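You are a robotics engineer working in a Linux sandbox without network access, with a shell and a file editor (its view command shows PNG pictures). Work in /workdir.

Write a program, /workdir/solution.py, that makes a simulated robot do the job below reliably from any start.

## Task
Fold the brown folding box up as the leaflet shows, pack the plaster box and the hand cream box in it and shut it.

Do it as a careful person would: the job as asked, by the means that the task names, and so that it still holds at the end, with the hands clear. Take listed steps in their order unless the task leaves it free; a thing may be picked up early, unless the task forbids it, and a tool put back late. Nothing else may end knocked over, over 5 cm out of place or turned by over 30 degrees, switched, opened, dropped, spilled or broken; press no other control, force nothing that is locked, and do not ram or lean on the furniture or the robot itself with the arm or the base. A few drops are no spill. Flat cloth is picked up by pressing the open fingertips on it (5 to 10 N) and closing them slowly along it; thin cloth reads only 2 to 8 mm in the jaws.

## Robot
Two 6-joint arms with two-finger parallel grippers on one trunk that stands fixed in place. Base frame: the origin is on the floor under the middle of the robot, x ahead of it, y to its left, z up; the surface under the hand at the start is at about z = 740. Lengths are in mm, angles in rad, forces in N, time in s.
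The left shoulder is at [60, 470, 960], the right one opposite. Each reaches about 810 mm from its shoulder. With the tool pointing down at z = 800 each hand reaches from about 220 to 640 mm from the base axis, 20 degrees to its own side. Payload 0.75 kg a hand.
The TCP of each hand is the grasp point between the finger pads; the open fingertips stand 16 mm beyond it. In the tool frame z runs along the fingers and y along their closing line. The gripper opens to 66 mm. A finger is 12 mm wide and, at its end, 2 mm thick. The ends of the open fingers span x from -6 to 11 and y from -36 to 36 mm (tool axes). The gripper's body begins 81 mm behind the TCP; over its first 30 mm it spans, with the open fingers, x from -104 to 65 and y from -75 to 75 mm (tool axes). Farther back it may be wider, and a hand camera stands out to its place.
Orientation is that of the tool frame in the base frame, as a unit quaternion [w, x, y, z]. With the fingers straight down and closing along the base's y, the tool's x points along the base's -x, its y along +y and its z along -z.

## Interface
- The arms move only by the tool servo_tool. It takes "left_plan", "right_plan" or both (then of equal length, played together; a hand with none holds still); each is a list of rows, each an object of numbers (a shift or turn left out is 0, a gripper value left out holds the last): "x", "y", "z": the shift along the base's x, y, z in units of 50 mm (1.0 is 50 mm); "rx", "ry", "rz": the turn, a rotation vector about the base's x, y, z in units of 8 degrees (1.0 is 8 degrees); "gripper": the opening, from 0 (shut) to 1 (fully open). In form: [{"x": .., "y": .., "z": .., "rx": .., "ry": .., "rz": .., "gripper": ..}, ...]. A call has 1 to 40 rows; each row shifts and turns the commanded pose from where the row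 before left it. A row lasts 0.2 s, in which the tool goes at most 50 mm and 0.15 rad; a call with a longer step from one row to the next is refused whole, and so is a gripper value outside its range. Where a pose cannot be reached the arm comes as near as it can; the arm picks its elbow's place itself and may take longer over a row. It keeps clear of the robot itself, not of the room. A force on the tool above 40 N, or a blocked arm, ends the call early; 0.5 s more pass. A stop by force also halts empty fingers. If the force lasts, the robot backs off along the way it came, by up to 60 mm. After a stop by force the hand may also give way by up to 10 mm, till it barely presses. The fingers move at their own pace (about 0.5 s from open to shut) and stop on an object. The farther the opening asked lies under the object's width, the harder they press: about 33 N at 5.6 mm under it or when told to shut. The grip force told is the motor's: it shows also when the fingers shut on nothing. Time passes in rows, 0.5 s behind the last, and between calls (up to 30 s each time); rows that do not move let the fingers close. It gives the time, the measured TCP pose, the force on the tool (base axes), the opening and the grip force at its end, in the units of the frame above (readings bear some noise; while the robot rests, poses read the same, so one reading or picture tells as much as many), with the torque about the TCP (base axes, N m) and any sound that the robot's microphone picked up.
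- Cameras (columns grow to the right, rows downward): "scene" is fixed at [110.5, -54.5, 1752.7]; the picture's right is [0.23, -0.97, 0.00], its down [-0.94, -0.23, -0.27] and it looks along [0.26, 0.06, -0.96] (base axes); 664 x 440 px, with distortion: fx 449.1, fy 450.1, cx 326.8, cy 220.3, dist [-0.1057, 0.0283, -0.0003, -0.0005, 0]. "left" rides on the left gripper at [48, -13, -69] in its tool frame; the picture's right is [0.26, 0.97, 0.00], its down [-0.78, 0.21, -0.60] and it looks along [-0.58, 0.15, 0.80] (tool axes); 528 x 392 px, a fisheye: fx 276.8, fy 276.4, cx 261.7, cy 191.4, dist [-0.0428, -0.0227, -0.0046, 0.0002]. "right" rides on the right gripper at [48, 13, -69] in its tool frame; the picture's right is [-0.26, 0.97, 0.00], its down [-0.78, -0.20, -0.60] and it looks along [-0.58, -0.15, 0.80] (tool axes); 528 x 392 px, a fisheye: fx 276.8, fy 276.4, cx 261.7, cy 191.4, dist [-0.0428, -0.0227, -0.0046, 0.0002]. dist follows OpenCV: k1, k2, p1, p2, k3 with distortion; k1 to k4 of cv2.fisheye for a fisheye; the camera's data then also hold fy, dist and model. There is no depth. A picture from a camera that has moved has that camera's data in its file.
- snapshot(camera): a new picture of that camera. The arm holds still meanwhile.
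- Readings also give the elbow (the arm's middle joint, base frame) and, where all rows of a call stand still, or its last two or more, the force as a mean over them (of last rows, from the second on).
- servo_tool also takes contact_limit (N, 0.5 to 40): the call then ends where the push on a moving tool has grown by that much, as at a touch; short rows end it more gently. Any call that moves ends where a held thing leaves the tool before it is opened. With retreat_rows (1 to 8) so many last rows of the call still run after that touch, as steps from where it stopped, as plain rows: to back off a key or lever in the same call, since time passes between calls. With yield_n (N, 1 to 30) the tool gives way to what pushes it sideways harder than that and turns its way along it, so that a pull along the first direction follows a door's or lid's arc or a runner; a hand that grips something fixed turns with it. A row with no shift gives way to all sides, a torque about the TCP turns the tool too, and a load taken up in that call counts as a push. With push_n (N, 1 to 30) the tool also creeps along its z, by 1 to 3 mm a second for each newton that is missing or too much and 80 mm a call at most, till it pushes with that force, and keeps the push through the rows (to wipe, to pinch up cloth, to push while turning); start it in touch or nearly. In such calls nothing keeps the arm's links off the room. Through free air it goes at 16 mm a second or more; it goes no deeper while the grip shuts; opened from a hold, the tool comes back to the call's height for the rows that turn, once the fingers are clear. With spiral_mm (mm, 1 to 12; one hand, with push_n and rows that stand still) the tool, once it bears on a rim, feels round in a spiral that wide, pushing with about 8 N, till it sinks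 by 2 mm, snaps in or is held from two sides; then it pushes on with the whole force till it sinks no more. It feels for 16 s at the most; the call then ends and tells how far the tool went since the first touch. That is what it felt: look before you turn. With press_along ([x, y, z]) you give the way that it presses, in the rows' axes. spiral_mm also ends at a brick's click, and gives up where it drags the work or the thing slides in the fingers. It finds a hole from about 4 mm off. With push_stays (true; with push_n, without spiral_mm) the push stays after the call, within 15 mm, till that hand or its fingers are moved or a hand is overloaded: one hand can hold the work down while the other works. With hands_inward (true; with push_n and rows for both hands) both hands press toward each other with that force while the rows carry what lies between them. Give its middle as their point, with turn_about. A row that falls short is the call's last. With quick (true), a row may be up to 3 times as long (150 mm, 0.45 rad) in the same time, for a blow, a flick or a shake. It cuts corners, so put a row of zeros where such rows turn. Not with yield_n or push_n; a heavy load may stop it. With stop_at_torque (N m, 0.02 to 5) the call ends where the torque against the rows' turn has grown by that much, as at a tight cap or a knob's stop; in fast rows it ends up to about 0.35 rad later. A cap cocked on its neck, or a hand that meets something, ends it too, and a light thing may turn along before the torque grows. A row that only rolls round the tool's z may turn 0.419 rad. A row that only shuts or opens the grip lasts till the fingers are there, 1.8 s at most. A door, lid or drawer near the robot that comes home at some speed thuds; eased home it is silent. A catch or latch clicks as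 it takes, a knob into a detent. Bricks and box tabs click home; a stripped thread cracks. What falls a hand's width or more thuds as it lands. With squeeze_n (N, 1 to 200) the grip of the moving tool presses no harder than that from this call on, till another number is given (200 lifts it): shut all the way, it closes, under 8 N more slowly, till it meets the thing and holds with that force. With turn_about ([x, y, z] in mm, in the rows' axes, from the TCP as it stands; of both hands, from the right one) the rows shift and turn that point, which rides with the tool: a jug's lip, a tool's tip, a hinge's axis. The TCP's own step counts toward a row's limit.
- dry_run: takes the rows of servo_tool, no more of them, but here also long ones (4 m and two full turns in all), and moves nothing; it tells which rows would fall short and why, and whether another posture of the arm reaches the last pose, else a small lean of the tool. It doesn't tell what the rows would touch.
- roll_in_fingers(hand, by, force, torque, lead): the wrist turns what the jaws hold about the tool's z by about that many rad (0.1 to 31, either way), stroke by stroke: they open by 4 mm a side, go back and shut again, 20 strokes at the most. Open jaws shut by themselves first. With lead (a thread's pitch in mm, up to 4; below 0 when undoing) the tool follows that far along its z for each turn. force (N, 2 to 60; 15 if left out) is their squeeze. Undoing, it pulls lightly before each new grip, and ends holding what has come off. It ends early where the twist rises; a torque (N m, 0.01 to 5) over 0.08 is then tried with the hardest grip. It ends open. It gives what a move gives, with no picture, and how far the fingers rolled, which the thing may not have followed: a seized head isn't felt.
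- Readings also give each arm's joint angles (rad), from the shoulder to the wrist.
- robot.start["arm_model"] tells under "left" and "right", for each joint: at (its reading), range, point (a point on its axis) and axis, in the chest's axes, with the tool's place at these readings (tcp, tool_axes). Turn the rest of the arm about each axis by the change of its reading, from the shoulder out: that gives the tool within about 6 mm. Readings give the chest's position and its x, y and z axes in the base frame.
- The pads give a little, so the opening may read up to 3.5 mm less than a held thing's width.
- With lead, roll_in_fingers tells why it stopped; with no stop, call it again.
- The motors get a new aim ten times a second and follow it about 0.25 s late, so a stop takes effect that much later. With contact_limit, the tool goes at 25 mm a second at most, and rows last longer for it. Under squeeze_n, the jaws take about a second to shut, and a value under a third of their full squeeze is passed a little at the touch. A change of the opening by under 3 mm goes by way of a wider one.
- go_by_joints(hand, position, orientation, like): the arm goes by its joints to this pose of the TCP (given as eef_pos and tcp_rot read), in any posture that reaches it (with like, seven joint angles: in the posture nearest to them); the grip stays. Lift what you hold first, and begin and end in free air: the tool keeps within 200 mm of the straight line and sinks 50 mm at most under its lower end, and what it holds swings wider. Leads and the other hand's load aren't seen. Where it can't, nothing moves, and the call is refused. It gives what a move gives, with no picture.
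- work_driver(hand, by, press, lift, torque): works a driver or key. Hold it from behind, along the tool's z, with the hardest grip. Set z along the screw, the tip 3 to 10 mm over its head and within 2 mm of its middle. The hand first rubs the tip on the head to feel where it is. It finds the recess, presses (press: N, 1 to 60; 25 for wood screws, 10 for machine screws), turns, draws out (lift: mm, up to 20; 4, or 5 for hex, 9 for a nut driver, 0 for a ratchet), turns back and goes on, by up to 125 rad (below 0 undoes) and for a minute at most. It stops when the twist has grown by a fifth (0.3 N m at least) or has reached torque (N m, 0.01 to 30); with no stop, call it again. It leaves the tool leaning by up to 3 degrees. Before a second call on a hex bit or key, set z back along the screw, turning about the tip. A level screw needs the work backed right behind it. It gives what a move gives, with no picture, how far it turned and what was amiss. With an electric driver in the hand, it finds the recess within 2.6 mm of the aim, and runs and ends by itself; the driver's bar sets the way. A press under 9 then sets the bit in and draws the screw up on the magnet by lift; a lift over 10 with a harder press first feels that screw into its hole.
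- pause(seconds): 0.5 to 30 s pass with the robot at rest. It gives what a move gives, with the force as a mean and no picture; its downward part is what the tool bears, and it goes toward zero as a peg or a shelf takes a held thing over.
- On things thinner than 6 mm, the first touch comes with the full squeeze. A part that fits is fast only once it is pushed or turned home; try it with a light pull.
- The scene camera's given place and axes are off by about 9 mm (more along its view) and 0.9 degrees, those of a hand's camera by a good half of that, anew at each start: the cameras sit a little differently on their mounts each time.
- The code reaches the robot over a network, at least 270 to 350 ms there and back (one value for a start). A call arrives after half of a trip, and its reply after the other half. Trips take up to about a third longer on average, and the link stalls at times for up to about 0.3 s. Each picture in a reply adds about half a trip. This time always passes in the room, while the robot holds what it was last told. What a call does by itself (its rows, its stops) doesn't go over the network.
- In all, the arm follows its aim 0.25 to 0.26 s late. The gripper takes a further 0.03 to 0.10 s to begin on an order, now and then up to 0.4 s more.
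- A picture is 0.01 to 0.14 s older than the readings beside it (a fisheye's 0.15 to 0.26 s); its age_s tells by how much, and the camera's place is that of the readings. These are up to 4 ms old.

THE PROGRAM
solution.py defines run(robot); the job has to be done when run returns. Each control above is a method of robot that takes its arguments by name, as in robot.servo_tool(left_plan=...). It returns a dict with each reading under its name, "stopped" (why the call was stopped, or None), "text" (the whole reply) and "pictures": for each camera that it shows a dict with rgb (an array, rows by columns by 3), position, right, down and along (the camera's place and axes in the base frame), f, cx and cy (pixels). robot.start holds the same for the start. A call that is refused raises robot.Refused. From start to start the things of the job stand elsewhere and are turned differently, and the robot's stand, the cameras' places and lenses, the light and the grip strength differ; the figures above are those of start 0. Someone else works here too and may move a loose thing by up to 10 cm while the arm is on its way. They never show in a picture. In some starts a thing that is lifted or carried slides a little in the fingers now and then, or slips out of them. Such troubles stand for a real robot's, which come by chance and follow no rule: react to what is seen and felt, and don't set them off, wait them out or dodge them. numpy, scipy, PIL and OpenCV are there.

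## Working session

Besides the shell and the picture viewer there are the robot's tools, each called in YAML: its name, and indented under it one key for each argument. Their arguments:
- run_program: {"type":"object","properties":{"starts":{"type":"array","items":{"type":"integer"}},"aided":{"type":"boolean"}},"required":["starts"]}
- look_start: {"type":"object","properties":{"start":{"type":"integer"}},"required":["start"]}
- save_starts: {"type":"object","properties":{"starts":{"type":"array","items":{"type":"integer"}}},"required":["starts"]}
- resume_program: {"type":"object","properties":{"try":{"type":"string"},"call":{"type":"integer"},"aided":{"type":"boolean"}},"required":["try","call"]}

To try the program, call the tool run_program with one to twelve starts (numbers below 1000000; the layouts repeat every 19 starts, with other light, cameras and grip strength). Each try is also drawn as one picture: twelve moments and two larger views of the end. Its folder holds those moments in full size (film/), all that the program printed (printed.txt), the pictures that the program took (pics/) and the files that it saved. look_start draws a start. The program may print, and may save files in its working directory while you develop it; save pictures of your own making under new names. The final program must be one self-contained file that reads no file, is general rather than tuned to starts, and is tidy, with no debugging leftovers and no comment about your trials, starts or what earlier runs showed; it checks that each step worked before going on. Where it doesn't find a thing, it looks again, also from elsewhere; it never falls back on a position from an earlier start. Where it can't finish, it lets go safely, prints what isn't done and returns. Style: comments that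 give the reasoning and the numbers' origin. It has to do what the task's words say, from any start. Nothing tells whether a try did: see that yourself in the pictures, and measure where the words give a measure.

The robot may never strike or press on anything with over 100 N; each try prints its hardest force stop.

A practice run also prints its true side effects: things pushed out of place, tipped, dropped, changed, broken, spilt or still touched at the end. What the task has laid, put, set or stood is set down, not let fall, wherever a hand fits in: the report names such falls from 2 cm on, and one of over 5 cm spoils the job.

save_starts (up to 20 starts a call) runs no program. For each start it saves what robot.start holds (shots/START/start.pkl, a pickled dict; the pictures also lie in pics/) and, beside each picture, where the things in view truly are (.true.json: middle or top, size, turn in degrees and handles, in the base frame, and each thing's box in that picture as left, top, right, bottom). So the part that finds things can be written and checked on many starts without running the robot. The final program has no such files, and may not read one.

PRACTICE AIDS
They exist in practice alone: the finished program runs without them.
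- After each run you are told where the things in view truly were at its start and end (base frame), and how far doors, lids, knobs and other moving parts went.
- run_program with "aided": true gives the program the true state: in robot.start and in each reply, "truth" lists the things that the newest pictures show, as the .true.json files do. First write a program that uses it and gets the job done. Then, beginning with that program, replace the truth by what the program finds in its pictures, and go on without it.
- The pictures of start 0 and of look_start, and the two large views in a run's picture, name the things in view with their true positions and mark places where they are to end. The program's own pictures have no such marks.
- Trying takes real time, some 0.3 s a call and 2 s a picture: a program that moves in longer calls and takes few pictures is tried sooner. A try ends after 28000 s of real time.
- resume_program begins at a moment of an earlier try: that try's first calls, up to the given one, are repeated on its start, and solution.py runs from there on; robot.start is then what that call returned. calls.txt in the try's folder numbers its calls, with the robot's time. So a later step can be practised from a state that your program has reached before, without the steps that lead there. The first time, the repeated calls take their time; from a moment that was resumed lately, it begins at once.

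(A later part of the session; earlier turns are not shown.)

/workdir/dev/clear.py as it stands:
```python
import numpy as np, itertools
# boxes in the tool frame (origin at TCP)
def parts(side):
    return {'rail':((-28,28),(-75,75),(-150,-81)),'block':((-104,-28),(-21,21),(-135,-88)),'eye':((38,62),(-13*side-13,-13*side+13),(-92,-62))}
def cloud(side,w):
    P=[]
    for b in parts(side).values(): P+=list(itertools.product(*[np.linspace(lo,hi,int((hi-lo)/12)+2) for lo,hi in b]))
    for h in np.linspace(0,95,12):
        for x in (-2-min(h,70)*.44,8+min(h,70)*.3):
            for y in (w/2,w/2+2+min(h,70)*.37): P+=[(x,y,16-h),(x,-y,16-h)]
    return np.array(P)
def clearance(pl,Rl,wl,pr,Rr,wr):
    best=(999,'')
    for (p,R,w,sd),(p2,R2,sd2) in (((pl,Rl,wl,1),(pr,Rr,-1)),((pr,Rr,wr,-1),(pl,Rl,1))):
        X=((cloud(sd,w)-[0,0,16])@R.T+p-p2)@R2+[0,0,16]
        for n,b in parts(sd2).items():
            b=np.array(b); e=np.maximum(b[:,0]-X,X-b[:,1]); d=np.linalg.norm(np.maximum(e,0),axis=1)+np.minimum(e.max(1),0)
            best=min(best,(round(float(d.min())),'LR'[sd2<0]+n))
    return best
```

run_program:
  starts: [1,2,6,7,10,13]
  aided: true

```text
start 1: the program ran to its end; ended at 998 s after 402 calls; force stops 0; side effects: none; picture: runs/070_start1/film.png
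truly, at the start (base frame, mm): brown folding box middle [395.0, 141.0, 741.0], turned -1.0 degrees; plaster box middle [509.0, -233.0, 751.0], turned -142.0 degrees; brown folding box inside top [395.0, 143.0, 743.0], turned -1.0 degrees; hand cream box middle [315.0, -154.0, 753.0], turned -117.0 degrees; green-taped parcel middle [338.0, -757.0, 768.0], turned -89.0 degrees; red-taped parcel middle [338.0, -664.0, 765.0], turned -88.0 degrees; purple-taped parcel middle [338.0, -571.0, 763.0], turned -91.0 degrees; brown folding box front wall middle [393.0, 38.0, 741.0], turned to -0.0 degrees (shut 90.0, open 0.0); brown folding box left front ear middle [280.0, 41.0, 741.0], turned to -0.0 degrees (shut 90.0, open 0.0); brown folding box left side middle [282.0, 143.0, 741.0], turned to -0.0 degrees (shut 90.0, open 0.0); brown folding box wall top middle [393.0, 8.0, 741.0], turned to -0.0 degrees (shut 90.0, open 0.0); orange-taped parcel middle [338.0, -478.0, 766.0], turned -87.0 degrees; brown folding box inner wall middle [392.0, -21.0, 741.0], turned to -0.0 degrees (shut 90.0, open 0.0); route basket middle [515.0, -570.0, 787.0], turned -90.0 degrees; brown folding box right front ear middle [506.0, 37.0, 741.0], turned to -0.0 degrees (shut 90.0, open 0.0); brown folding box back wall middle [397.0, 245.0, 741.0], turned to -0.0 degrees (shut 90.0, open 0.0)
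truly, at the end (base frame, mm): brown folding box wall top middle [397.0, -5.0, 794.0], turned to 94.8 degrees (shut 90.0, open 0.0); brown folding box back wall middle [381.0, 146.0, 768.0], turned to 87.7 degrees (shut 90.0, open 0.0); brown folding box front wall middle [398.0, -8.0, 768.0], turned to 89.5 degrees (shut 90.0, open 0.0); brown folding box inner wall middle [397.0, -1.0, 768.0], turned to 84.4 degrees (shut 90.0, open 0.0); brown folding box lid flap middle [397.0, 4.0, 768.0], turned to 85.6 degrees (shut 90.0, open 0.0); brown folding box lid middle [388.0, 75.0, 792.0], turned to 94.2 degrees (shut 90.0, open 0.0); brown folding box right lid wing middle [469.0, 82.0, 772.0], turned to 93.0 degrees (shut 90.0, open 0.0); brown folding box left lid wing middle [308.0, 64.0, 772.0], turned to 91.0 degrees (shut 90.0, open 0.0); brown folding box left side middle [303.0, 59.0, 768.0], turned to 90.3 degrees (shut 90.0, open 0.0); brown folding box right side middle [475.0, 78.0, 768.0], turned to 90.0 degrees (shut 90.0, open 0.0); yellow-taped parcel middle [338.0, -385.0, 761.0], turned -93.0 degrees; leaflet middle [778.0, 74.0, 873.0], turned -83.0 degrees; green face cloth middle [458.0, 583.0, 758.0], its own corners [[379.0, 585.0, 745.0], [461.0, 515.0, 743.0], [606.0, 630.0, 743.0], [356.0, 632.0, 743.0]], 39% lying open; orange-taped parcel middle [338.0, -478.0, 766.0], turned -87.0 degrees
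truly, parts that move: brown folding box front wall turns from 90 (shut) to 0 (open) degrees: -0 at the start, -0 to 90.5 on the way, 89.5 at the end; brown folding box left front ear turns from 90 (shut) to 0 (open) degrees: -0 at the start, -75.2 to 147.9 on the way, 89.6 at the end; brown folding box left side turns from 90 (shut) to 0 (open) degrees: -0 at the start, -0 to 159.9 on the way, 90.3 at the end; brown folding box wall top turns from 90 (shut) to 0 (open) degrees: -0 at the start, -0.4 to 97 on the way, 94.8 at the end; brown folding box inner wall turns from 90 (shut) to 0 (open) degrees: -0 at the start, -2.1 to 106.2 on the way, 84.4 at the end; brown folding box right front ear turns from 90 (shut) to 0 (open) degrees: -0 at the start, -76.5 to 149.4 on the way, 89.6 at the end; brown folding box back wall turns from 90 (shut) to 0 (open) degrees: -0 at the start, -2 to 90.5 on the way, 87.7 at the end; brown folding box left lid wing turns from 90 (shut) to 0 (open) degrees: 0 at the start, 0 to 153.1 on the way, 91 at the end
Trying to fold and lock the front wall: the front wall is at -4 degrees.

start 2: the program ran to its end; ended at 1044 s after 417 calls; force stops 0; side effects: none; picture: runs/070_start2/film.png
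truly, at the start (base frame, mm): brown folding box middle [440.0, -8.0, 741.0], turned 11.0 degrees; plaster box middle [527.0, -322.0, 751.0], turned 170.0 degrees; brown folding box inside top [440.0, -6.0, 743.0], turned 11.0 degrees; hand cream box middle [338.0, -326.0, 753.0], turned 142.0 degrees; brown folding box left back ear middle [309.0, 70.0, 741.0], turned to 0.0 degrees (shut 90.0, open 0.0); brown folding box left side middle [329.0, -30.0, 741.0], turned to -0.0 degrees (shut 90.0, open 0.0); brown folding box back wall middle [420.0, 94.0, 741.0], turned to -0.0 degrees (shut 90.0, open 0.0); brown folding box left lid wing middle [299.0, 172.0, 741.0], turned to 0.0 degrees (shut 90.0, open 0.0); brown folding box lid middle [400.0, 190.0, 741.0], turned to 0.0 degrees (shut 90.0, open 0.0); brown folding box left front ear middle [350.0, -131.0, 741.0], turned to -0.0 degrees (shut 90.0, open 0.0); brown folding box front wall middle [461.0, -109.0, 741.0], turned to -0.0 degrees (shut 90.0, open 0.0); brown folding box right back ear middle [531.0, 115.0, 741.0], turned to 0.0 degrees (shut 90.0, open 0.0); brown folding box right side middle [551.0, 15.0, 741.0], turned to -0.0 degrees (shut 90.0, open 0.0); brown folding box wall top middle [467.0, -138.0, 741.0], turned to -0.0 degrees (shut 90.0, open 0.0); brown folding box right lid wing middle [500.0, 213.0, 741.0], turned to 0.0 degrees (shut 90.0, open 0.0); brown folding box inner wall middle [473.0, -167.0, 741.0], turned to -0.0 degrees (shut 90.0, open 0.0)
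truly, at the end (base frame, mm): brown folding box wall top middle [398.0, -14.0, 794.0], turned to 94.8 degrees (shut 90.0, open 0.0); brown folding box front wall middle [398.0, -17.0, 768.0], turned to 89.5 degrees (shut 90.0, open 0.0); brown folding box back wall middle [390.0, 137.0, 768.0], turned to 87.7 degrees (shut 90.0, open 0.0); brown folding box inner wall middle [398.0, -10.0, 768.0], turned to 84.4 degrees (shut 90.0, open 0.0); brown folding box lid flap middle [397.0, -5.0, 768.0], turned to 85.6 degrees (shut 90.0, open 0.0); brown folding box lid middle [394.0, 67.0, 792.0], turned to 94.2 degrees (shut 90.0, open 0.0); brown folding box left lid wing middle [313.0, 60.0, 772.0], turned to 93.3 degrees (shut 90.0, open 0.0); brown folding box right lid wing middle [475.0, 69.0, 772.0], turned to 92.8 degrees (shut 90.0, open 0.0); brown folding box right side middle [480.0, 64.0, 768.0], turned to 90.4 degrees (shut 90.0, open 0.0); brown folding box left side middle [308.0, 55.0, 768.0], turned to 90.3 degrees (shut 90.0, open 0.0); green face cloth middle [459.0, 412.0, 755.0], its own corners [[381.0, 383.0, 744.0], [477.0, 315.0, 744.0], [600.0, 499.0, 743.0], [341.0, 466.0, 743.0]], 49% lying open; leaflet middle [759.0, -26.0, 873.0], turned -76.0 degrees
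truly, parts that move: brown folding box left back ear turns from 90 (shut) to 0 (open) degrees: 0 at the start, -68.6 to 148.7 on the way, 89.5 at the end; brown folding box left side turns from 90 (shut) to 0 (open) degrees: -0 at the start, -0 to 159.8 on the way, 90.3 at the end; brown folding box back wall turns from 90 (shut) to 0 (open) degrees: -0 at the start, -4.7 to 90.5 on the way, 87.7 at the end; brown folding box left lid wing turns from 90 (shut) to 0 (open) degrees: 0 at the start, 0 to 157.4 on the way, 93.3 at the end; brown folding box lid turns from 90 (shut) to 0 (open) degrees: 0 at the start, -3.1 to 94.2 on the way, 94.2 at the end; brown folding box left front ear turns from 90 (shut) to 0 (open) degrees: -0 at the start, -74.9 to 151.7 on the way, 89.6 at the end; brown folding box front wall turns from 90 (shut) to 0 (open) degrees: -0 at the start, -0.1 to 90.5 on the way, 89.5 at the end; brown folding box right back ear turns from 90 (shut) to 0 (open) degrees: 0 at the start, -71.5 to 150.3 on the way, 89.5 at the end
Trying to fold and lock the front wall: the front wall is at -4 degrees.
Trying to fold and lock the front wall: the front wall is at 53 degrees.

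start 6: the program ran to its end; ended at 813 s after 333 calls; force stops 0; side effects: none; picture: runs/070_start6/film.png
truly, at the start (base frame, mm): brown folding box middle [412.0, 75.0, 741.0], turned 28.0 degrees; plaster box middle [567.0, -120.0, 751.0], turned -144.0 degrees; brown folding box inside top [412.0, 77.0, 743.0], turned 28.0 degrees; hand cream box middle [478.0, -262.0, 753.0], turned 107.0 degrees; brown folding box left front ear middle [360.0, -68.0, 741.0], turned to -0.0 degrees (shut 90.0, open 0.0); brown folding box back wall middle [364.0, 167.0, 741.0], turned to -0.0 degrees (shut 90.0, open 0.0); brown folding box left back ear middle [265.0, 113.0, 741.0], turned to 0.0 degrees (shut 90.0, open 0.0); yellow-taped parcel middle [338.0, -385.0, 761.0], turned -93.0 degrees; brown folding box inner wall middle [488.0, -68.0, 741.0], turned to -0.0 degrees (shut 90.0, open 0.0); brown folding box lid middle [319.0, 253.0, 741.0], turned to -0.0 degrees (shut 90.0, open 0.0); brown folding box left lid wing middle [227.0, 209.0, 741.0], turned to 0.0 degrees (shut 90.0, open 0.0); brown folding box wall top middle [475.0, -42.0, 741.0], turned to -0.0 degrees (shut 90.0, open 0.0); brown folding box left side middle [312.0, 23.0, 741.0], turned to -0.0 degrees (shut 90.0, open 0.0); brown folding box front wall middle [461.0, -16.0, 741.0], turned to -0.0 degrees (shut 90.0, open 0.0); brown folding box right back ear middle [465.0, 219.0, 741.0], turned to 0.0 degrees (shut 90.0, open 0.0); brown folding box right lid wing middle [408.0, 304.0, 741.0], turned to 0.0 degrees (shut 90.0, open 0.0)
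truly, at the end (base frame, mm): brown folding box middle [411.0, 73.0, 741.0], turned -13.0 degrees; plaster box middle [567.0, -120.0, 751.0], turned -144.0 degrees; brown folding box inside top [412.0, 74.0, 743.0], turned -13.0 degrees; hand cream box middle [478.0, -262.0, 753.0], turned 107.0 degrees; brown folding box wall top middle [386.0, -33.0, 786.0], turned to 54.8 degrees (shut 90.0, open 0.0); brown folding box inner wall middle [392.0, -7.0, 794.0], turned to 63.2 degrees (shut 90.0, open 0.0); brown folding box front wall middle [390.0, -18.0, 762.0], turned to 51.6 degrees (shut 90.0, open 0.0); brown folding box left lid wing middle [359.0, 295.0, 742.0], turned to 0.2 degrees (shut 90.0, open 0.0); brown folding box left back ear middle [373.0, 159.0, 768.0], turned to 85.8 degrees (shut 90.0, open 0.0); brown folding box right front ear middle [450.0, -12.0, 768.0], turned to 89.2 degrees (shut 90.0, open 0.0); brown folding box lid middle [457.0, 269.0, 742.0], turned to -0.1 degrees (shut 90.0, open 0.0); brown folding box left front ear middle [338.0, 13.0, 768.0], turned to 87.2 degrees (shut 90.0, open 0.0); brown folding box back wall middle [435.0, 173.0, 742.0], turned to 0.1 degrees (shut 90.0, open 0.0); brown folding box lid flap middle [479.0, 360.0, 742.0], turned to 0.4 degrees (shut 90.0, open 0.0); brown folding box right back ear middle [484.0, 132.0, 768.0], turned to 87.6 degrees (shut 90.0, open 0.0); brown folding box left side middle [327.0, 93.0, 768.0], turned to 89.8 degrees (shut 90.0, open 0.0)
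truly, parts that move: brown folding box left front ear turns from 90 (shut) to 0 (open) degrees: -0 at the start, -75.7 to 148.8 on the way, 87.2 at the end; brown folding box back wall turns from 90 (shut) to 0 (open) degrees: -0 at the start, -1.4 to 0.9 on the way, 0.1 at the end; brown folding box left back ear turns from 90 (shut) to 0 (open) degrees: 0 at the start, -69.5 to 147.5 on the way, 85.8 at the end; brown folding box inner wall turns from 90 (shut) to 0 (open) degrees: -0 at the start, -3.7 to 109 on the way, 63.2 at the end; brown folding box lid turns from 90 (shut) to 0 (open) degrees: -0 at the start, -0.3 to 1.1 on the way, -0.1 at the end; brown folding box left lid wing turns from 90 (shut) to 0 (open) degrees: 0 at the start, 0 to 0.2 on the way, 0.2 at the end; brown folding box wall top turns from 90 (shut) to 0 (open) degrees: -0 at the start, -0.7 to 97.7 on the way, 54.8 at the end; brown folding box left side turns from 90 (shut) to 0 (open) degrees: -0 at the start, -0 to 160.1 on the way, 89.8 at the end
Trying to fold and lock the front wall: the front wall is at -3 degrees.
Trying to fold and lock the front wall: the front wall is at 52 degrees.
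Trying to fold and lock the front wall: the tabs have not clicked.
Trying to fold and lock the front wall: the front wall is at 52 degrees.

start 7: the program ran to its end; ended at 794 s after 334 calls; force stops 0; side effects: none; picture: runs/070_start7/film.png
truly, at the start (base frame, mm): brown folding box middle [423.0, -5.0, 741.0], turned -16.0 degrees; plaster box middle [566.0, -283.0, 751.0], turned -97.0 degrees; brown folding box inside top [424.0, -4.0, 743.0], turned -16.0 degrees; hand cream box middle [392.0, -302.0, 753.0], turned 133.0 degrees; yellow-taped parcel middle [338.0, -435.0, 761.0], turned -93.0 degrees; orange-taped parcel middle [338.0, -528.0, 766.0], turned -87.0 degrees; brown folding box left side middle [314.0, 26.0, 741.0], turned to -0.0 degrees (shut 90.0, open 0.0); brown folding box left back ear middle [343.0, 124.0, 741.0], turned to 0.0 degrees (shut 90.0, open 0.0); brown folding box back wall middle [452.0, 94.0, 741.0], turned to -0.0 degrees (shut 90.0, open 0.0); brown folding box left front ear middle [286.0, -73.0, 741.0], turned to -0.0 degrees (shut 90.0, open 0.0); brown folding box front wall middle [395.0, -105.0, 741.0], turned to -0.0 degrees (shut 90.0, open 0.0); brown folding box left lid wing middle [381.0, 219.0, 741.0], turned to 0.0 degrees (shut 90.0, open 0.0); purple-taped parcel middle [338.0, -621.0, 763.0], turned -91.0 degrees; brown folding box wall top middle [387.0, -133.0, 741.0], turned to -0.0 degrees (shut 90.0, open 0.0); brown folding box lid middle [479.0, 188.0, 741.0], turned to 0.0 degrees (shut 90.0, open 0.0); brown folding box inner wall middle [379.0, -162.0, 741.0], turned to -0.0 degrees (shut 90.0, open 0.0)
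truly, at the end (base frame, mm): brown folding box middle [389.0, 79.0, 742.0], turned 1.0 degrees; plaster box middle [566.0, -283.0, 751.0], turned -97.0 degrees; brown folding box inside top [389.0, 81.0, 743.0], turned 1.0 degrees; hand cream box middle [392.0, -302.0, 753.0], turned 133.0 degrees; brown folding box wall top middle [391.0, 6.0, 796.0], turned to 70.0 degrees (shut 90.0, open 0.0); brown folding box front wall middle [391.0, 2.0, 768.0], turned to 89.7 degrees (shut 90.0, open 0.0); brown folding box inner wall middle [391.0, 10.0, 771.0], turned to 107.8 degrees (shut 90.0, open 0.0); brown folding box right front ear middle [448.0, 7.0, 768.0], turned to 89.6 degrees (shut 90.0, open 0.0); brown folding box left front ear middle [334.0, 4.0, 768.0], turned to 89.6 degrees (shut 90.0, open 0.0); brown folding box right side middle [475.0, 81.0, 768.0], turned to 90.4 degrees (shut 90.0, open 0.0); brown folding box lid middle [384.0, 280.0, 741.0], turned to 0.0 degrees (shut 90.0, open 0.0); brown folding box left side middle [302.0, 77.0, 768.0], turned to 90.2 degrees (shut 90.0, open 0.0); brown folding box right back ear middle [444.0, 156.0, 768.0], turned to 86.5 degrees (shut 90.0, open 0.0); brown folding box left back ear middle [330.0, 153.0, 768.0], turned to 86.6 degrees (shut 90.0, open 0.0); brown folding box back wall middle [386.0, 182.0, 742.0], turned to -0.0 degrees (shut 90.0, open 0.0); brown folding box right lid wing middle [486.0, 286.0, 742.0], turned to 0.1 degrees (shut 90.0, open 0.0)
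truly, parts that move: brown folding box left side turns from 90 (shut) to 0 (open) degrees: -0 at the start, -0 to 160.1 on the way, 90.2 at the end; brown folding box left back ear turns from 90 (shut) to 0 (open) degrees: 0 at the start, -69.2 to 149.9 on the way, 86.6 at the end; brown folding box back wall turns from 90 (shut) to 0 (open) degrees: -0 at the start, -1.3 to 1.3 on the way, -0 at the end; brown folding box left front ear turns from 90 (shut) to 0 (open) degrees: -0 at the start, -75.8 to 149.2 on the way, 89.6 at the end; brown folding box front wall turns from 90 (shut) to 0 (open) degrees: -0 at the start, -0 to 90.5 on the way, 89.7 at the end; brown folding box left lid wing turns from 90 (shut) to 0 (open) degrees: 0 at the start, 0 to 0.3 on the way, 0.2 at the end; brown folding box wall top turns from 90 (shut) to 0 (open) degrees: -0 at the start, -0.2 to 97.3 on the way, 70 at the end; brown folding box lid turns from 90 (shut) to 0 (open) degrees: 0 at the start, -0.3 to 1.4 on the way, 0 at the end
Trying to fold and lock the front wall: the tabs have not clicked.
Trying to fold and lock the front wall: the front wall is at 53 degrees.
Trying to fold and lock the front wall: the tabs have not clicked.
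Trying to fold and lock the front wall: the tabs have not clicked.

start 10: the program ran to its end; ended at 854 s after 354 calls; force stops 0; side effects: none; picture: runs/070_start10/film.png
truly, at the start (base frame, mm): brown folding box middle [427.0, 254.0, 741.0], turned -21.0 degrees; plaster box middle [455.0, -29.0, 751.0], turned 104.0 degrees; brown folding box inside top [427.0, 255.0, 743.0], turned -21.0 degrees; hand cream box middle [352.0, -82.0, 753.0], turned 105.0 degrees; brown folding box inner wall middle [369.0, 102.0, 741.0], turned to -0.0 degrees (shut 90.0, open 0.0); brown folding box left side middle [321.0, 294.0, 741.0], turned to -0.0 degrees (shut 90.0, open 0.0); yellow-taped parcel middle [338.0, -235.0, 761.0], turned -93.0 degrees; brown folding box left front ear middle [285.0, 198.0, 741.0], turned to -0.0 degrees (shut 90.0, open 0.0); brown folding box wall top middle [379.0, 129.0, 741.0], turned to -0.0 degrees (shut 90.0, open 0.0); brown folding box front wall middle [390.0, 157.0, 741.0], turned to -0.0 degrees (shut 90.0, open 0.0); brown folding box left back ear middle [357.0, 390.0, 741.0], turned to 0.0 degrees (shut 90.0, open 0.0); brown folding box back wall middle [463.0, 350.0, 741.0], turned to -0.0 degrees (shut 90.0, open 0.0); brown folding box right front ear middle [496.0, 117.0, 741.0], turned to -0.0 degrees (shut 90.0, open 0.0); orange-taped parcel middle [338.0, -328.0, 766.0], turned -87.0 degrees; brown folding box right side middle [532.0, 213.0, 741.0], turned to -0.0 degrees (shut 90.0, open 0.0); brown folding box left lid wing middle [404.0, 481.0, 741.0], turned to 0.0 degrees (shut 90.0, open 0.0)
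truly, at the end (base frame, mm): brown folding box middle [387.0, 76.0, 741.0], turned 3.0 degrees; plaster box middle [445.0, -175.0, 751.0], turned 15.0 degrees; brown folding box inside top [387.0, 78.0, 743.0], turned 3.0 degrees; hand cream box middle [561.0, -136.0, 753.0], turned 76.0 degrees; brown folding box left back ear middle [326.0, 149.0, 768.0], turned to 85.9 degrees (shut 90.0, open 0.0); brown folding box right back ear middle [440.0, 153.0, 767.0], turned to 88.2 degrees (shut 90.0, open 0.0); brown folding box back wall middle [382.0, 179.0, 741.0], turned to 0.0 degrees (shut 90.0, open 0.0); brown folding box left side middle [301.0, 72.0, 768.0], turned to 90.2 degrees (shut 90.0, open 0.0); brown folding box right side middle [473.0, 80.0, 768.0], turned to 91.4 degrees (shut 90.0, open 0.0); brown folding box left front ear middle [334.0, 0.0, 768.0], turned to 88.5 degrees (shut 90.0, open 0.0); brown folding box right front ear middle [447.0, 5.0, 767.0], turned to 88.8 degrees (shut 90.0, open 0.0); brown folding box inner wall middle [392.0, -35.0, 782.0], turned to 61.3 degrees (shut 90.0, open 0.0); brown folding box front wall middle [392.0, -26.0, 749.0], turned to 16.0 degrees (shut 90.0, open 0.0); brown folding box lid middle [377.0, 277.0, 741.0], turned to -0.0 degrees (shut 90.0, open 0.0); brown folding box wall top middle [393.0, -52.0, 760.0], turned to 56.5 degrees (shut 90.0, open 0.0); brown folding box left lid wing middle [275.0, 275.0, 742.0], turned to 0.2 degrees (shut 90.0, open 0.0)
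truly, parts that move: brown folding box inner wall turns from 90 (shut) to 0 (open) degrees: -0 at the start, -1.1 to 108.8 on the way, 61.3 at the end; brown folding box left side turns from 90 (shut) to 0 (open) degrees: -0 at the start, -0 to 160.1 on the way, 90.2 at the end; brown folding box left front ear turns from 90 (shut) to 0 (open) degrees: -0 at the start, -75.8 to 149.4 on the way, 88.5 at the end; brown folding box wall top turns from 90 (shut) to 0 (open) degrees: -0 at the start, -0.1 to 97.5 on the way, 56.5 at the end; brown folding box front wall turns from 90 (shut) to 0 (open) degrees: -0 at the start, -0 to 90.5 on the way, 16 at the end; brown folding box left back ear turns from 90 (shut) to 0 (open) degrees: 0 at the start, -68.5 to 149.2 on the way, 85.9 at the end; brown folding box back wall turns from 90 (shut) to 0 (open) degrees: -0 at the start, -2.6 to 0.9 on the way, 0 at the end; brown folding box right front ear turns from 90 (shut) to 0 (open) degrees: -0 at the start, -75.7 to 149.7 on the way, 88.8 at the end
Trying to fold and lock the front wall: the front wall is at -2 degrees.
Trying to fold and lock the front wall: the tabs have not clicked.
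Trying to fold and lock the front wall: the front wall is at 21 degrees.
Trying to fold and lock the front wall: the front wall is at 9 degrees.

start 13: the program ran to its end; ended at 856 s after 382 calls; force stops 0; side effects: none; picture: runs/070_start13/film.png
truly, at the start (base frame, mm): brown folding box middle [463.0, 143.0, 741.0], turned 22.0 degrees; plaster box middle [507.0, -172.0, 751.0], turned -128.0 degrees; brown folding box inside top [462.0, 145.0, 743.0], turned 22.0 degrees; hand cream box middle [383.0, -90.0, 753.0], turned 152.0 degrees; yellow-taped parcel middle [338.0, -335.0, 761.0], turned -93.0 degrees; brown folding box left side middle [358.0, 101.0, 741.0], turned to -0.0 degrees (shut 90.0, open 0.0); brown folding box left back ear middle [320.0, 196.0, 741.0], turned to 0.0 degrees (shut 90.0, open 0.0); brown folding box left front ear middle [396.0, 6.0, 741.0], turned to -0.0 degrees (shut 90.0, open 0.0); brown folding box back wall middle [425.0, 239.0, 741.0], turned to -0.0 degrees (shut 90.0, open 0.0); brown folding box left lid wing middle [292.0, 295.0, 741.0], turned to 0.0 degrees (shut 90.0, open 0.0); brown folding box inner wall middle [524.0, -8.0, 741.0], turned to -0.0 degrees (shut 90.0, open 0.0); brown folding box wall top middle [513.0, 19.0, 741.0], turned to -0.0 degrees (shut 90.0, open 0.0); orange-taped parcel middle [338.0, -428.0, 766.0], turned -87.0 degrees; brown folding box front wall middle [502.0, 47.0, 741.0], turned to -0.0 degrees (shut 90.0, open 0.0); brown folding box lid middle [388.0, 330.0, 741.0], turned to 0.0 degrees (shut 90.0, open 0.0); brown folding box right side middle [568.0, 185.0, 741.0], turned to -0.0 degrees (shut 90.0, open 0.0)
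truly, at the end (base frame, mm): brown folding box middle [407.0, 72.0, 742.0], turned -17.0 degrees; plaster box middle [507.0, -172.0, 751.0], turned -128.0 degrees; brown folding box inside top [408.0, 74.0, 743.0], turned -17.0 degrees; hand cream box middle [348.0, -195.0, 753.0], turned 165.0 degrees; brown folding box inner wall middle [377.0, -25.0, 800.0], turned to 64.0 degrees (shut 90.0, open 0.0); brown folding box wall top middle [371.0, -41.0, 778.0], turned to 31.7 degrees (shut 90.0, open 0.0); brown folding box front wall middle [378.0, -20.0, 758.0], turned to 38.6 degrees (shut 90.0, open 0.0); brown folding box right front ear middle [439.0, -15.0, 768.0], turned to 88.1 degrees (shut 90.0, open 0.0); brown folding box left front ear middle [330.0, 18.0, 768.0], turned to 86.6 degrees (shut 90.0, open 0.0); brown folding box left back ear middle [375.0, 161.0, 768.0], turned to 86.1 degrees (shut 90.0, open 0.0); brown folding box left lid wing middle [371.0, 298.0, 742.0], turned to 0.4 degrees (shut 90.0, open 0.0); brown folding box lid middle [468.0, 264.0, 741.0], turned to 0.1 degrees (shut 90.0, open 0.0); brown folding box right side middle [489.0, 47.0, 768.0], turned to 90.8 degrees (shut 90.0, open 0.0); brown folding box back wall middle [438.0, 171.0, 742.0], turned to -0.1 degrees (shut 90.0, open 0.0); yellow-taped parcel middle [338.0, -335.0, 761.0], turned -93.0 degrees; brown folding box right back ear middle [484.0, 127.0, 768.0], turned to 87.3 degrees (shut 90.0, open 0.0)
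truly, parts that move: brown folding box left side turns from 90 (shut) to 0 (open) degrees: -0 at the start, -0 to 160.5 on the way, 90.3 at the end; brown folding box left back ear turns from 90 (shut) to 0 (open) degrees: 0 at the start, -71.4 to 150.6 on the way, 86.1 at the end; brown folding box left front ear turns from 90 (shut) to 0 (open) degrees: -0 at the start, -76.8 to 150.5 on the way, 86.6 at the end; brown folding box back wall turns from 90 (shut) to 0 (open) degrees: -0 at the start, -2 to 1 on the way, -0.1 at the end; brown folding box left lid wing turns from 90 (shut) to 0 (open) degrees: 0 at the start, 0 to 0.4 on the way, 0.4 at the end; brown folding box inner wall turns from 90 (shut) to 0 (open) degrees: -0 at the start, -1.6 to 111.6 on the way, 64 at the end; brown folding box wall top turns from 90 (shut) to 0 (open) degrees: -0 at the start, -0.2 to 97.7 on the way, 31.7 at the end; brown folding box front wall turns from 90 (shut) to 0 (open) degrees: -0 at the start, -0 to 90.5 on the way, 38.6 at the end
Trying to fold and lock the front wall: the front wall is at 52 degrees.
Trying to fold and lock the front wall: the front wall is at 79 degrees.
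Trying to fold and lock the front wall: the tabs have not clicked.
Trying to fold and lock the front wall: the tabs have not clicked.
```

```bash
cd /workdir; dev/sm 070
```

```text
## 070_start1 402  14 shut the lid t=702
223 Trouble('the front wall is at -4 degrees') ['fold_front:273', 'raise_front:202', 'require:129']
## 070_start10 226  6 fold the far front ear in t=375
241 Trouble('the front wall is at -2 degrees') ['fold_front:273', 'raise_front:202', 'require:129']
292 Trouble('the tabs have not clicked') ['fold_front:278', 'seat_tabs:265']
318 Trouble('the front wall is at 21 degrees') ['fold_front:277', 'pinch_front:246', 'require:129']
350 Trouble('the front wall is at 9 degrees') ['fold_front:273', 'raise_front:202', 'require:129']
354 GAVE UP fold and lock the front wall
## 070_start13 220  6 fold the far front ear in t=379
257 Trouble('the front wall is at 52 degrees') ['fold_front:277', 'pinch_front:246', 'require:129']
289 Trouble('the front wall is at 79 degrees') ['fold_front:277', 'pinch_front:246', 'require:129']
334 Trouble('the tabs have not clicked') ['fold_front:278', 'seat_tabs:265']
378 Trouble('the tabs have not clicked') ['fold_front:278', 'seat_tabs:265']
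382 GAVE UP fold and lock the front wall
## 070_start2 417  14 shut the lid t=784
205 Trouble('the front wall is at -4 degrees') ['fold_front:273', 'raise_front:202', 'require:129']
252 Trouble('the front wall is at 53 degrees') ['fold_front:277', 'pinch_front:246', 'require:129']
## 070_start6 202  6 fold the far front ear in t=370
217 Trouble('the front wall is at -3 degrees') ['fold_front:273', 'raise_front:202', 'require:129']
266 Trouble('the front wall is at 52 degrees') ['fold_front:277', 'pinch_front:246', 'require:129']
312 Trouble('the tabs have not clicked') ['fold_front:278', 'seat_tabs:265']
329 Trouble('the front wall is at 52 degrees') ['fold_front:277', 'pinch_front:246', 'require:129']
333 GAVE UP fold and lock the front wall
## 070_start7 197  6 fold the far front ear in t=338
242 Trouble('the tabs have not clicked') ['fold_front:278', 'seat_tabs:265']
259 Trouble('the front wall is at 53 degrees') ['fold_front:277', 'pinch_front:246', 'require:129']
307 Trouble('the tabs have not clicked') ['fold_front:278', 'seat_tabs:265']
330 Trouble('the tabs have not clicked') ['fold_front:278', 'seat_tabs:265']
334 GAVE UP fold and lock the front wall
```

```bash
cd /workdir; wc -l src/*.py; cat dev/lg; cat dev/sm; cat dev/tracer.py
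```

```text
   67 src/a_geometry.py
  268 src/b_arm.py
  132 src/c_box.py
  207 src/d_vision.py
  129 src/e_eyes.py
  404 src/f_fold.py
  203 src/g_pack.py
   81 src/h_job.py
 1491 total
#!/bin/bash
# lg [run glob] [drop regex] : trimmed logs
g=${1:-$(ls /workdir/runs | tail -1 | cut -c1-3)}
for d in /workdir/runs/$g*; do echo "## $d"; grep -v -E "^[0-9]+ (${2:-zzz})" $d/log.txt | awk -v a=${A:-0} -v b=${B:-9999} '$1>=a && $1<=b' | sed 's/ w66//g' | cut -c1-${W:-190} | tail -${N:-200}; tail -3 $d/printed.txt | cut -c1-200; done
#!/bin/bash
# sm run : one-line summaries: troubles, last mark, end state
for d in /workdir/runs/$1*; do echo "## $(basename $d) $(grep MARK $d/log.txt | tail -1 | sed 's/== MARK//')"; grep -E "TROUBLE|EXC|GAVE" $d/log.txt | sed 's/TROUBLE //; s/ (the readings.*\[/ [/' | cut -c1-${W:-170}; [ -n "$E" ] && grep END $d/log.txt | tr -d "':,"; done; true
"""dev: run a Job with a trace of truth after each call"""
import sys,pickle,io,traceback,time; sys.path[:0]=['/workdir/src','/workdir/dev']
import numpy as np, cv2
from kin0 import boxpose
from clear import clearance
try: from h_job import *
except ImportError: from f_fold import *; Job=Folder
import e_eyes
np.set_printoptions(precision=1,suppress=True,linewidth=200)
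TN={n:'box '+n.replace('near','left').replace('far','right').replace('wing','lid wing').replace('flap','lid flap') for n in HINGES}
SH={n:''.join(w[0] for w in n.split()).upper() if ' ' in n and n[:3] in('nea','far') else n.replace('wall','').strip() for n in HINGES}
FMIN=12; Arm.halted=False
def ints(v): return '('+','.join(str(int(round(x))) for x in v)+')'
class Spy:
    def __init__(s,robot): s.r=robot; s.start=robot.start; s.Refused=robot.Refused; s.n=0; s.out=open('log.txt','w'); s.log=[]; s.T={}; s.shown={}; s.job=None; s.last={}; s.pose=None; s.t0=time.time(); s.take(robot.start)
    def p(s,*a): print(s.n,*a,file=s.out,flush=True)
    def take(s,r):
        T={t['name'].replace('brown folding ',''):t for t in r.get('truth') or []}; s.T|=T
        if 'box' in T: c,R=boxpose(T); s.pose=np.r_[(c+R@[0,1.5,0])[:2],np.degrees(turn_vector(R)[2])]
    def true(s): return {n:s.T[TN[n]]['now'] for n in HINGES if TN[n] in s.T}|({} if s.pose is None else dict(zip(('x','y','yaw'),s.pose)))
    def changes(s):
        o=[]; t=s.true()
        for n in HINGES:
            if n in t and abs(t[n]-s.shown.get(n,0))>1.5: o.append(f'{SH[n]}={t[n]:.0f}'); s.shown[n]=t[n]
        if s.pose is not None:
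            v=np.r_[s.pose,s.T['box']['tilt']]
            if abs(v-s.shown.get('pose',0)).max()>1.9: o.append('box'+ints(v)); s.shown['pose']=v
        for n in GOODS:
            if n in s.T:
                v=np.r_[s.T[n]['centre'],s.T[n]['yaw'],s.T[n].get('tilt',0)]-[0,0,740,0,0]
                if abs(v-s.shown.get(n,0)).max()>2.5: o.append(n.split()[-2]+ints(v)); s.shown[n]=v
        return ' '.join(o)
    def where(s):
        st=[f for f in traceback.extract_stack() if '/src/' in f.filename and 'b_arm' not in f.filename and f.name not in('braced','look','survey')]
        return f'{st[-1].name}:{st[-1].lineno}' if st else ''
    def __getattr__(s,name):
        if name.startswith('__'): raise AttributeError(name)
        def f(**kw):
            s.n+=1; r=getattr(s.r,name)(**kw); s.take(r); j=s.job
            if 'left_eef_pos' in r: s.last={k:v for k,v in r.items() if k not in('pictures','truth')}
            extra=[l for l in r['text'].split('\n') if not l.startswith(('clock','left_','right_','chest','left joints','right joints','taken','stops so far'))]
            o=[]
            if name=='snapshot':
                pic=dict(r['pictures'][kw['camera']]); pic['rgb']=cv2.imencode('.jpg',pic['rgb'],[cv2.IMWRITE_JPEG_QUALITY,97,cv2.IMWRITE_JPEG_SAMPLING_FACTOR,cv2.IMWRITE_JPEG_SAMPLING_FACTOR_444])[1]
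                s.log.append(dict(n=s.n,cam=kw['camera'],tag=s.where(),pic=pic,true=s.true(),T=dict(s.T),read=s.last))
            elif j and name in('servo_tool','pause'):
                for a in j.arms: a.reading=r
                for a in j.arms:
                    if a.name+'_plan' in kw:
                        A=j.box.axes(); p=a.pose()[0]; o.append(f'{a.name[0].upper()}{ints(j.box.from_base(p))} e{ints((p-a.goal.place)@A)} F{ints(a.force()@A)} w{a.width():.{int(a.width()<13)}f}'+(f' g{r[a.name+"_gripper_force"]:.0f}' if r[a.name+'_gripper_force']>2 else ''))
                    elif np.linalg.norm(a.force())>FMIN: o.append(f'[{a.name[0].upper()}{ints(a.force())}]')
                c=clearance(*j.left.pose(),j.left.width(),*j.right.pose(),j.right.width())
                if c[0]<8: o.append(f'NEAR{c}')
            ch=s.changes()
            if extra or ch or (o and not s.where().startswith(('stand_by','park','calib'))): s.p(s.where(),*o,ch,*(['!',' | '.join(extra)[:130]] if extra else []))
            return r
        return f
    def dump(s,job):
        f=io.BytesIO(); P=pickle.Pickler(f); P.persistent_id=lambda o:'spy' if o is s else None
        for a in job.arms: a.reading={k:v for k,v in a.reading.items() if k not in('pictures','truth')}
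        P.dump(job); return f.getvalue()
    def mark(s,name): open(f'state{s.n}.pkl','wb').write(s.dump(s.job)); s.p('== MARK',name,f't={time.time()-s.t0:.0f}')
    def load(s,run,n):
        U=pickle.Unpickler(open(f'/workdir/runs/{run}/state{n}.pkl','rb')); U.persistent_load=lambda i:s; s.n=n; s.job=U.load(); return s.job
    def guard(s,fn):
        try: fn()
        except Exception as e: s.p('EXC',repr(e),[f'{t.name}:{t.lineno}' for t in traceback.extract_tb(e.__traceback__)][2:])
        finally: pickle.dump(s.log,open('log.pkl','wb')); s.p('END',{SH.get(k,k):round(v) for k,v in s.true().items()})
LAST={}
def spyfit(*a,_f=fit): LAST['fit']=_f(*a); return LAST['fit']
import g_pack; e_eyes.fit=g_pack.fit=spyfit
class Traced(Job):
    def __init__(s,spy): super().__init__(spy); spy.job=s
    def report(s,tag,names):
        t=s.robot.true(); st=s.box.state; ok,n,sd=LAST['fit']
        s.robot.p('  ',tag,'err',np.array([st[k]-t.get(k,0) for k in('x','y','yaw')]),*[f'{SH[k]} {st[k]:.0f}/{t.get(k,-99):.0f}~{d:.0f}' for k,d in zip(names,sd[3:])],*[f'{a}/{b}' for a,b in zip(ok,n)])
    def survey(s,cameras=("left","right","scene"),expected=None):
        before=s.robot.dump(s); n0=len(s.robot.log)
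        try: return super().survey(cameras,expected)
        finally:
            s.report('see',expected or {}); s.robot.log[-1]|=dict(survey=dict(job=before,count=len(s.robot.log)-n0,expected=expected),after=dict(s.box.state))
    def calibrate(s,count):
        try: return super().calibrate(count)
        finally: s.report('cal',{}); s.robot.p('   off',*[np.degrees(a.offsets) for a in s.arms])
    def gerr(s,g):
        t=s.robot.T.get(g.name)
        return np.r_[g.state['x']-t['centre'][0],g.state['y']-t['centre'][1],(g.state['yaw']-t['yaw']+90)%180-90] if t else ints([g.state[k] for k in BENCH])
    def pinpoint(s,g):
        before=s.robot.dump(s); n=len(s.robot.log); r=super().pinpoint(g); ok,m,sd=LAST['fit']; s.robot.log[n]|=dict(pin=dict(job=before,name=g.name,after=dict(g.state)))
        s.robot.p('   pin',r,s.gerr(g),f'{ok[0]}/{m[0]}',sd); return r
    def seek(s,t,a):
        super().seek(t,a)
        if t is not s.box: s.robot.p('   seek',t.name[:4],s.gerr(t))
    def plan(s,g,spots):
        r=super().plan(g,spots); s.robot.p('   plan',g.name[:4],round(g.state['yaw']),ints(r[0]),ints([r[1][k] for k in BENCH])); return r
    def let_go(s):
        e=sys.exception(); s.robot.p('TROUBLE',repr(e)[:120],[f'{t.name}:{t.lineno}' for t in traceback.extract_tb(e.__traceback__) if 'b_arm' not in t.filename and '/src/' in t.filename][1:]); s.troubles=getattr(s,'troubles',0)+1
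        if s.troubles>MAXT[0]: raise SystemError('enough')
        super().let_go()
    def go(s,first=0,last=99):
        for i,st in list(enumerate(s.steps()))[first:last+1]:
            if not s.attempt(st,i==0): return s.robot.p('GAVE UP',st.words)
            s.robot.mark(f'{i} {st.words}')
MAXT=[5]
```

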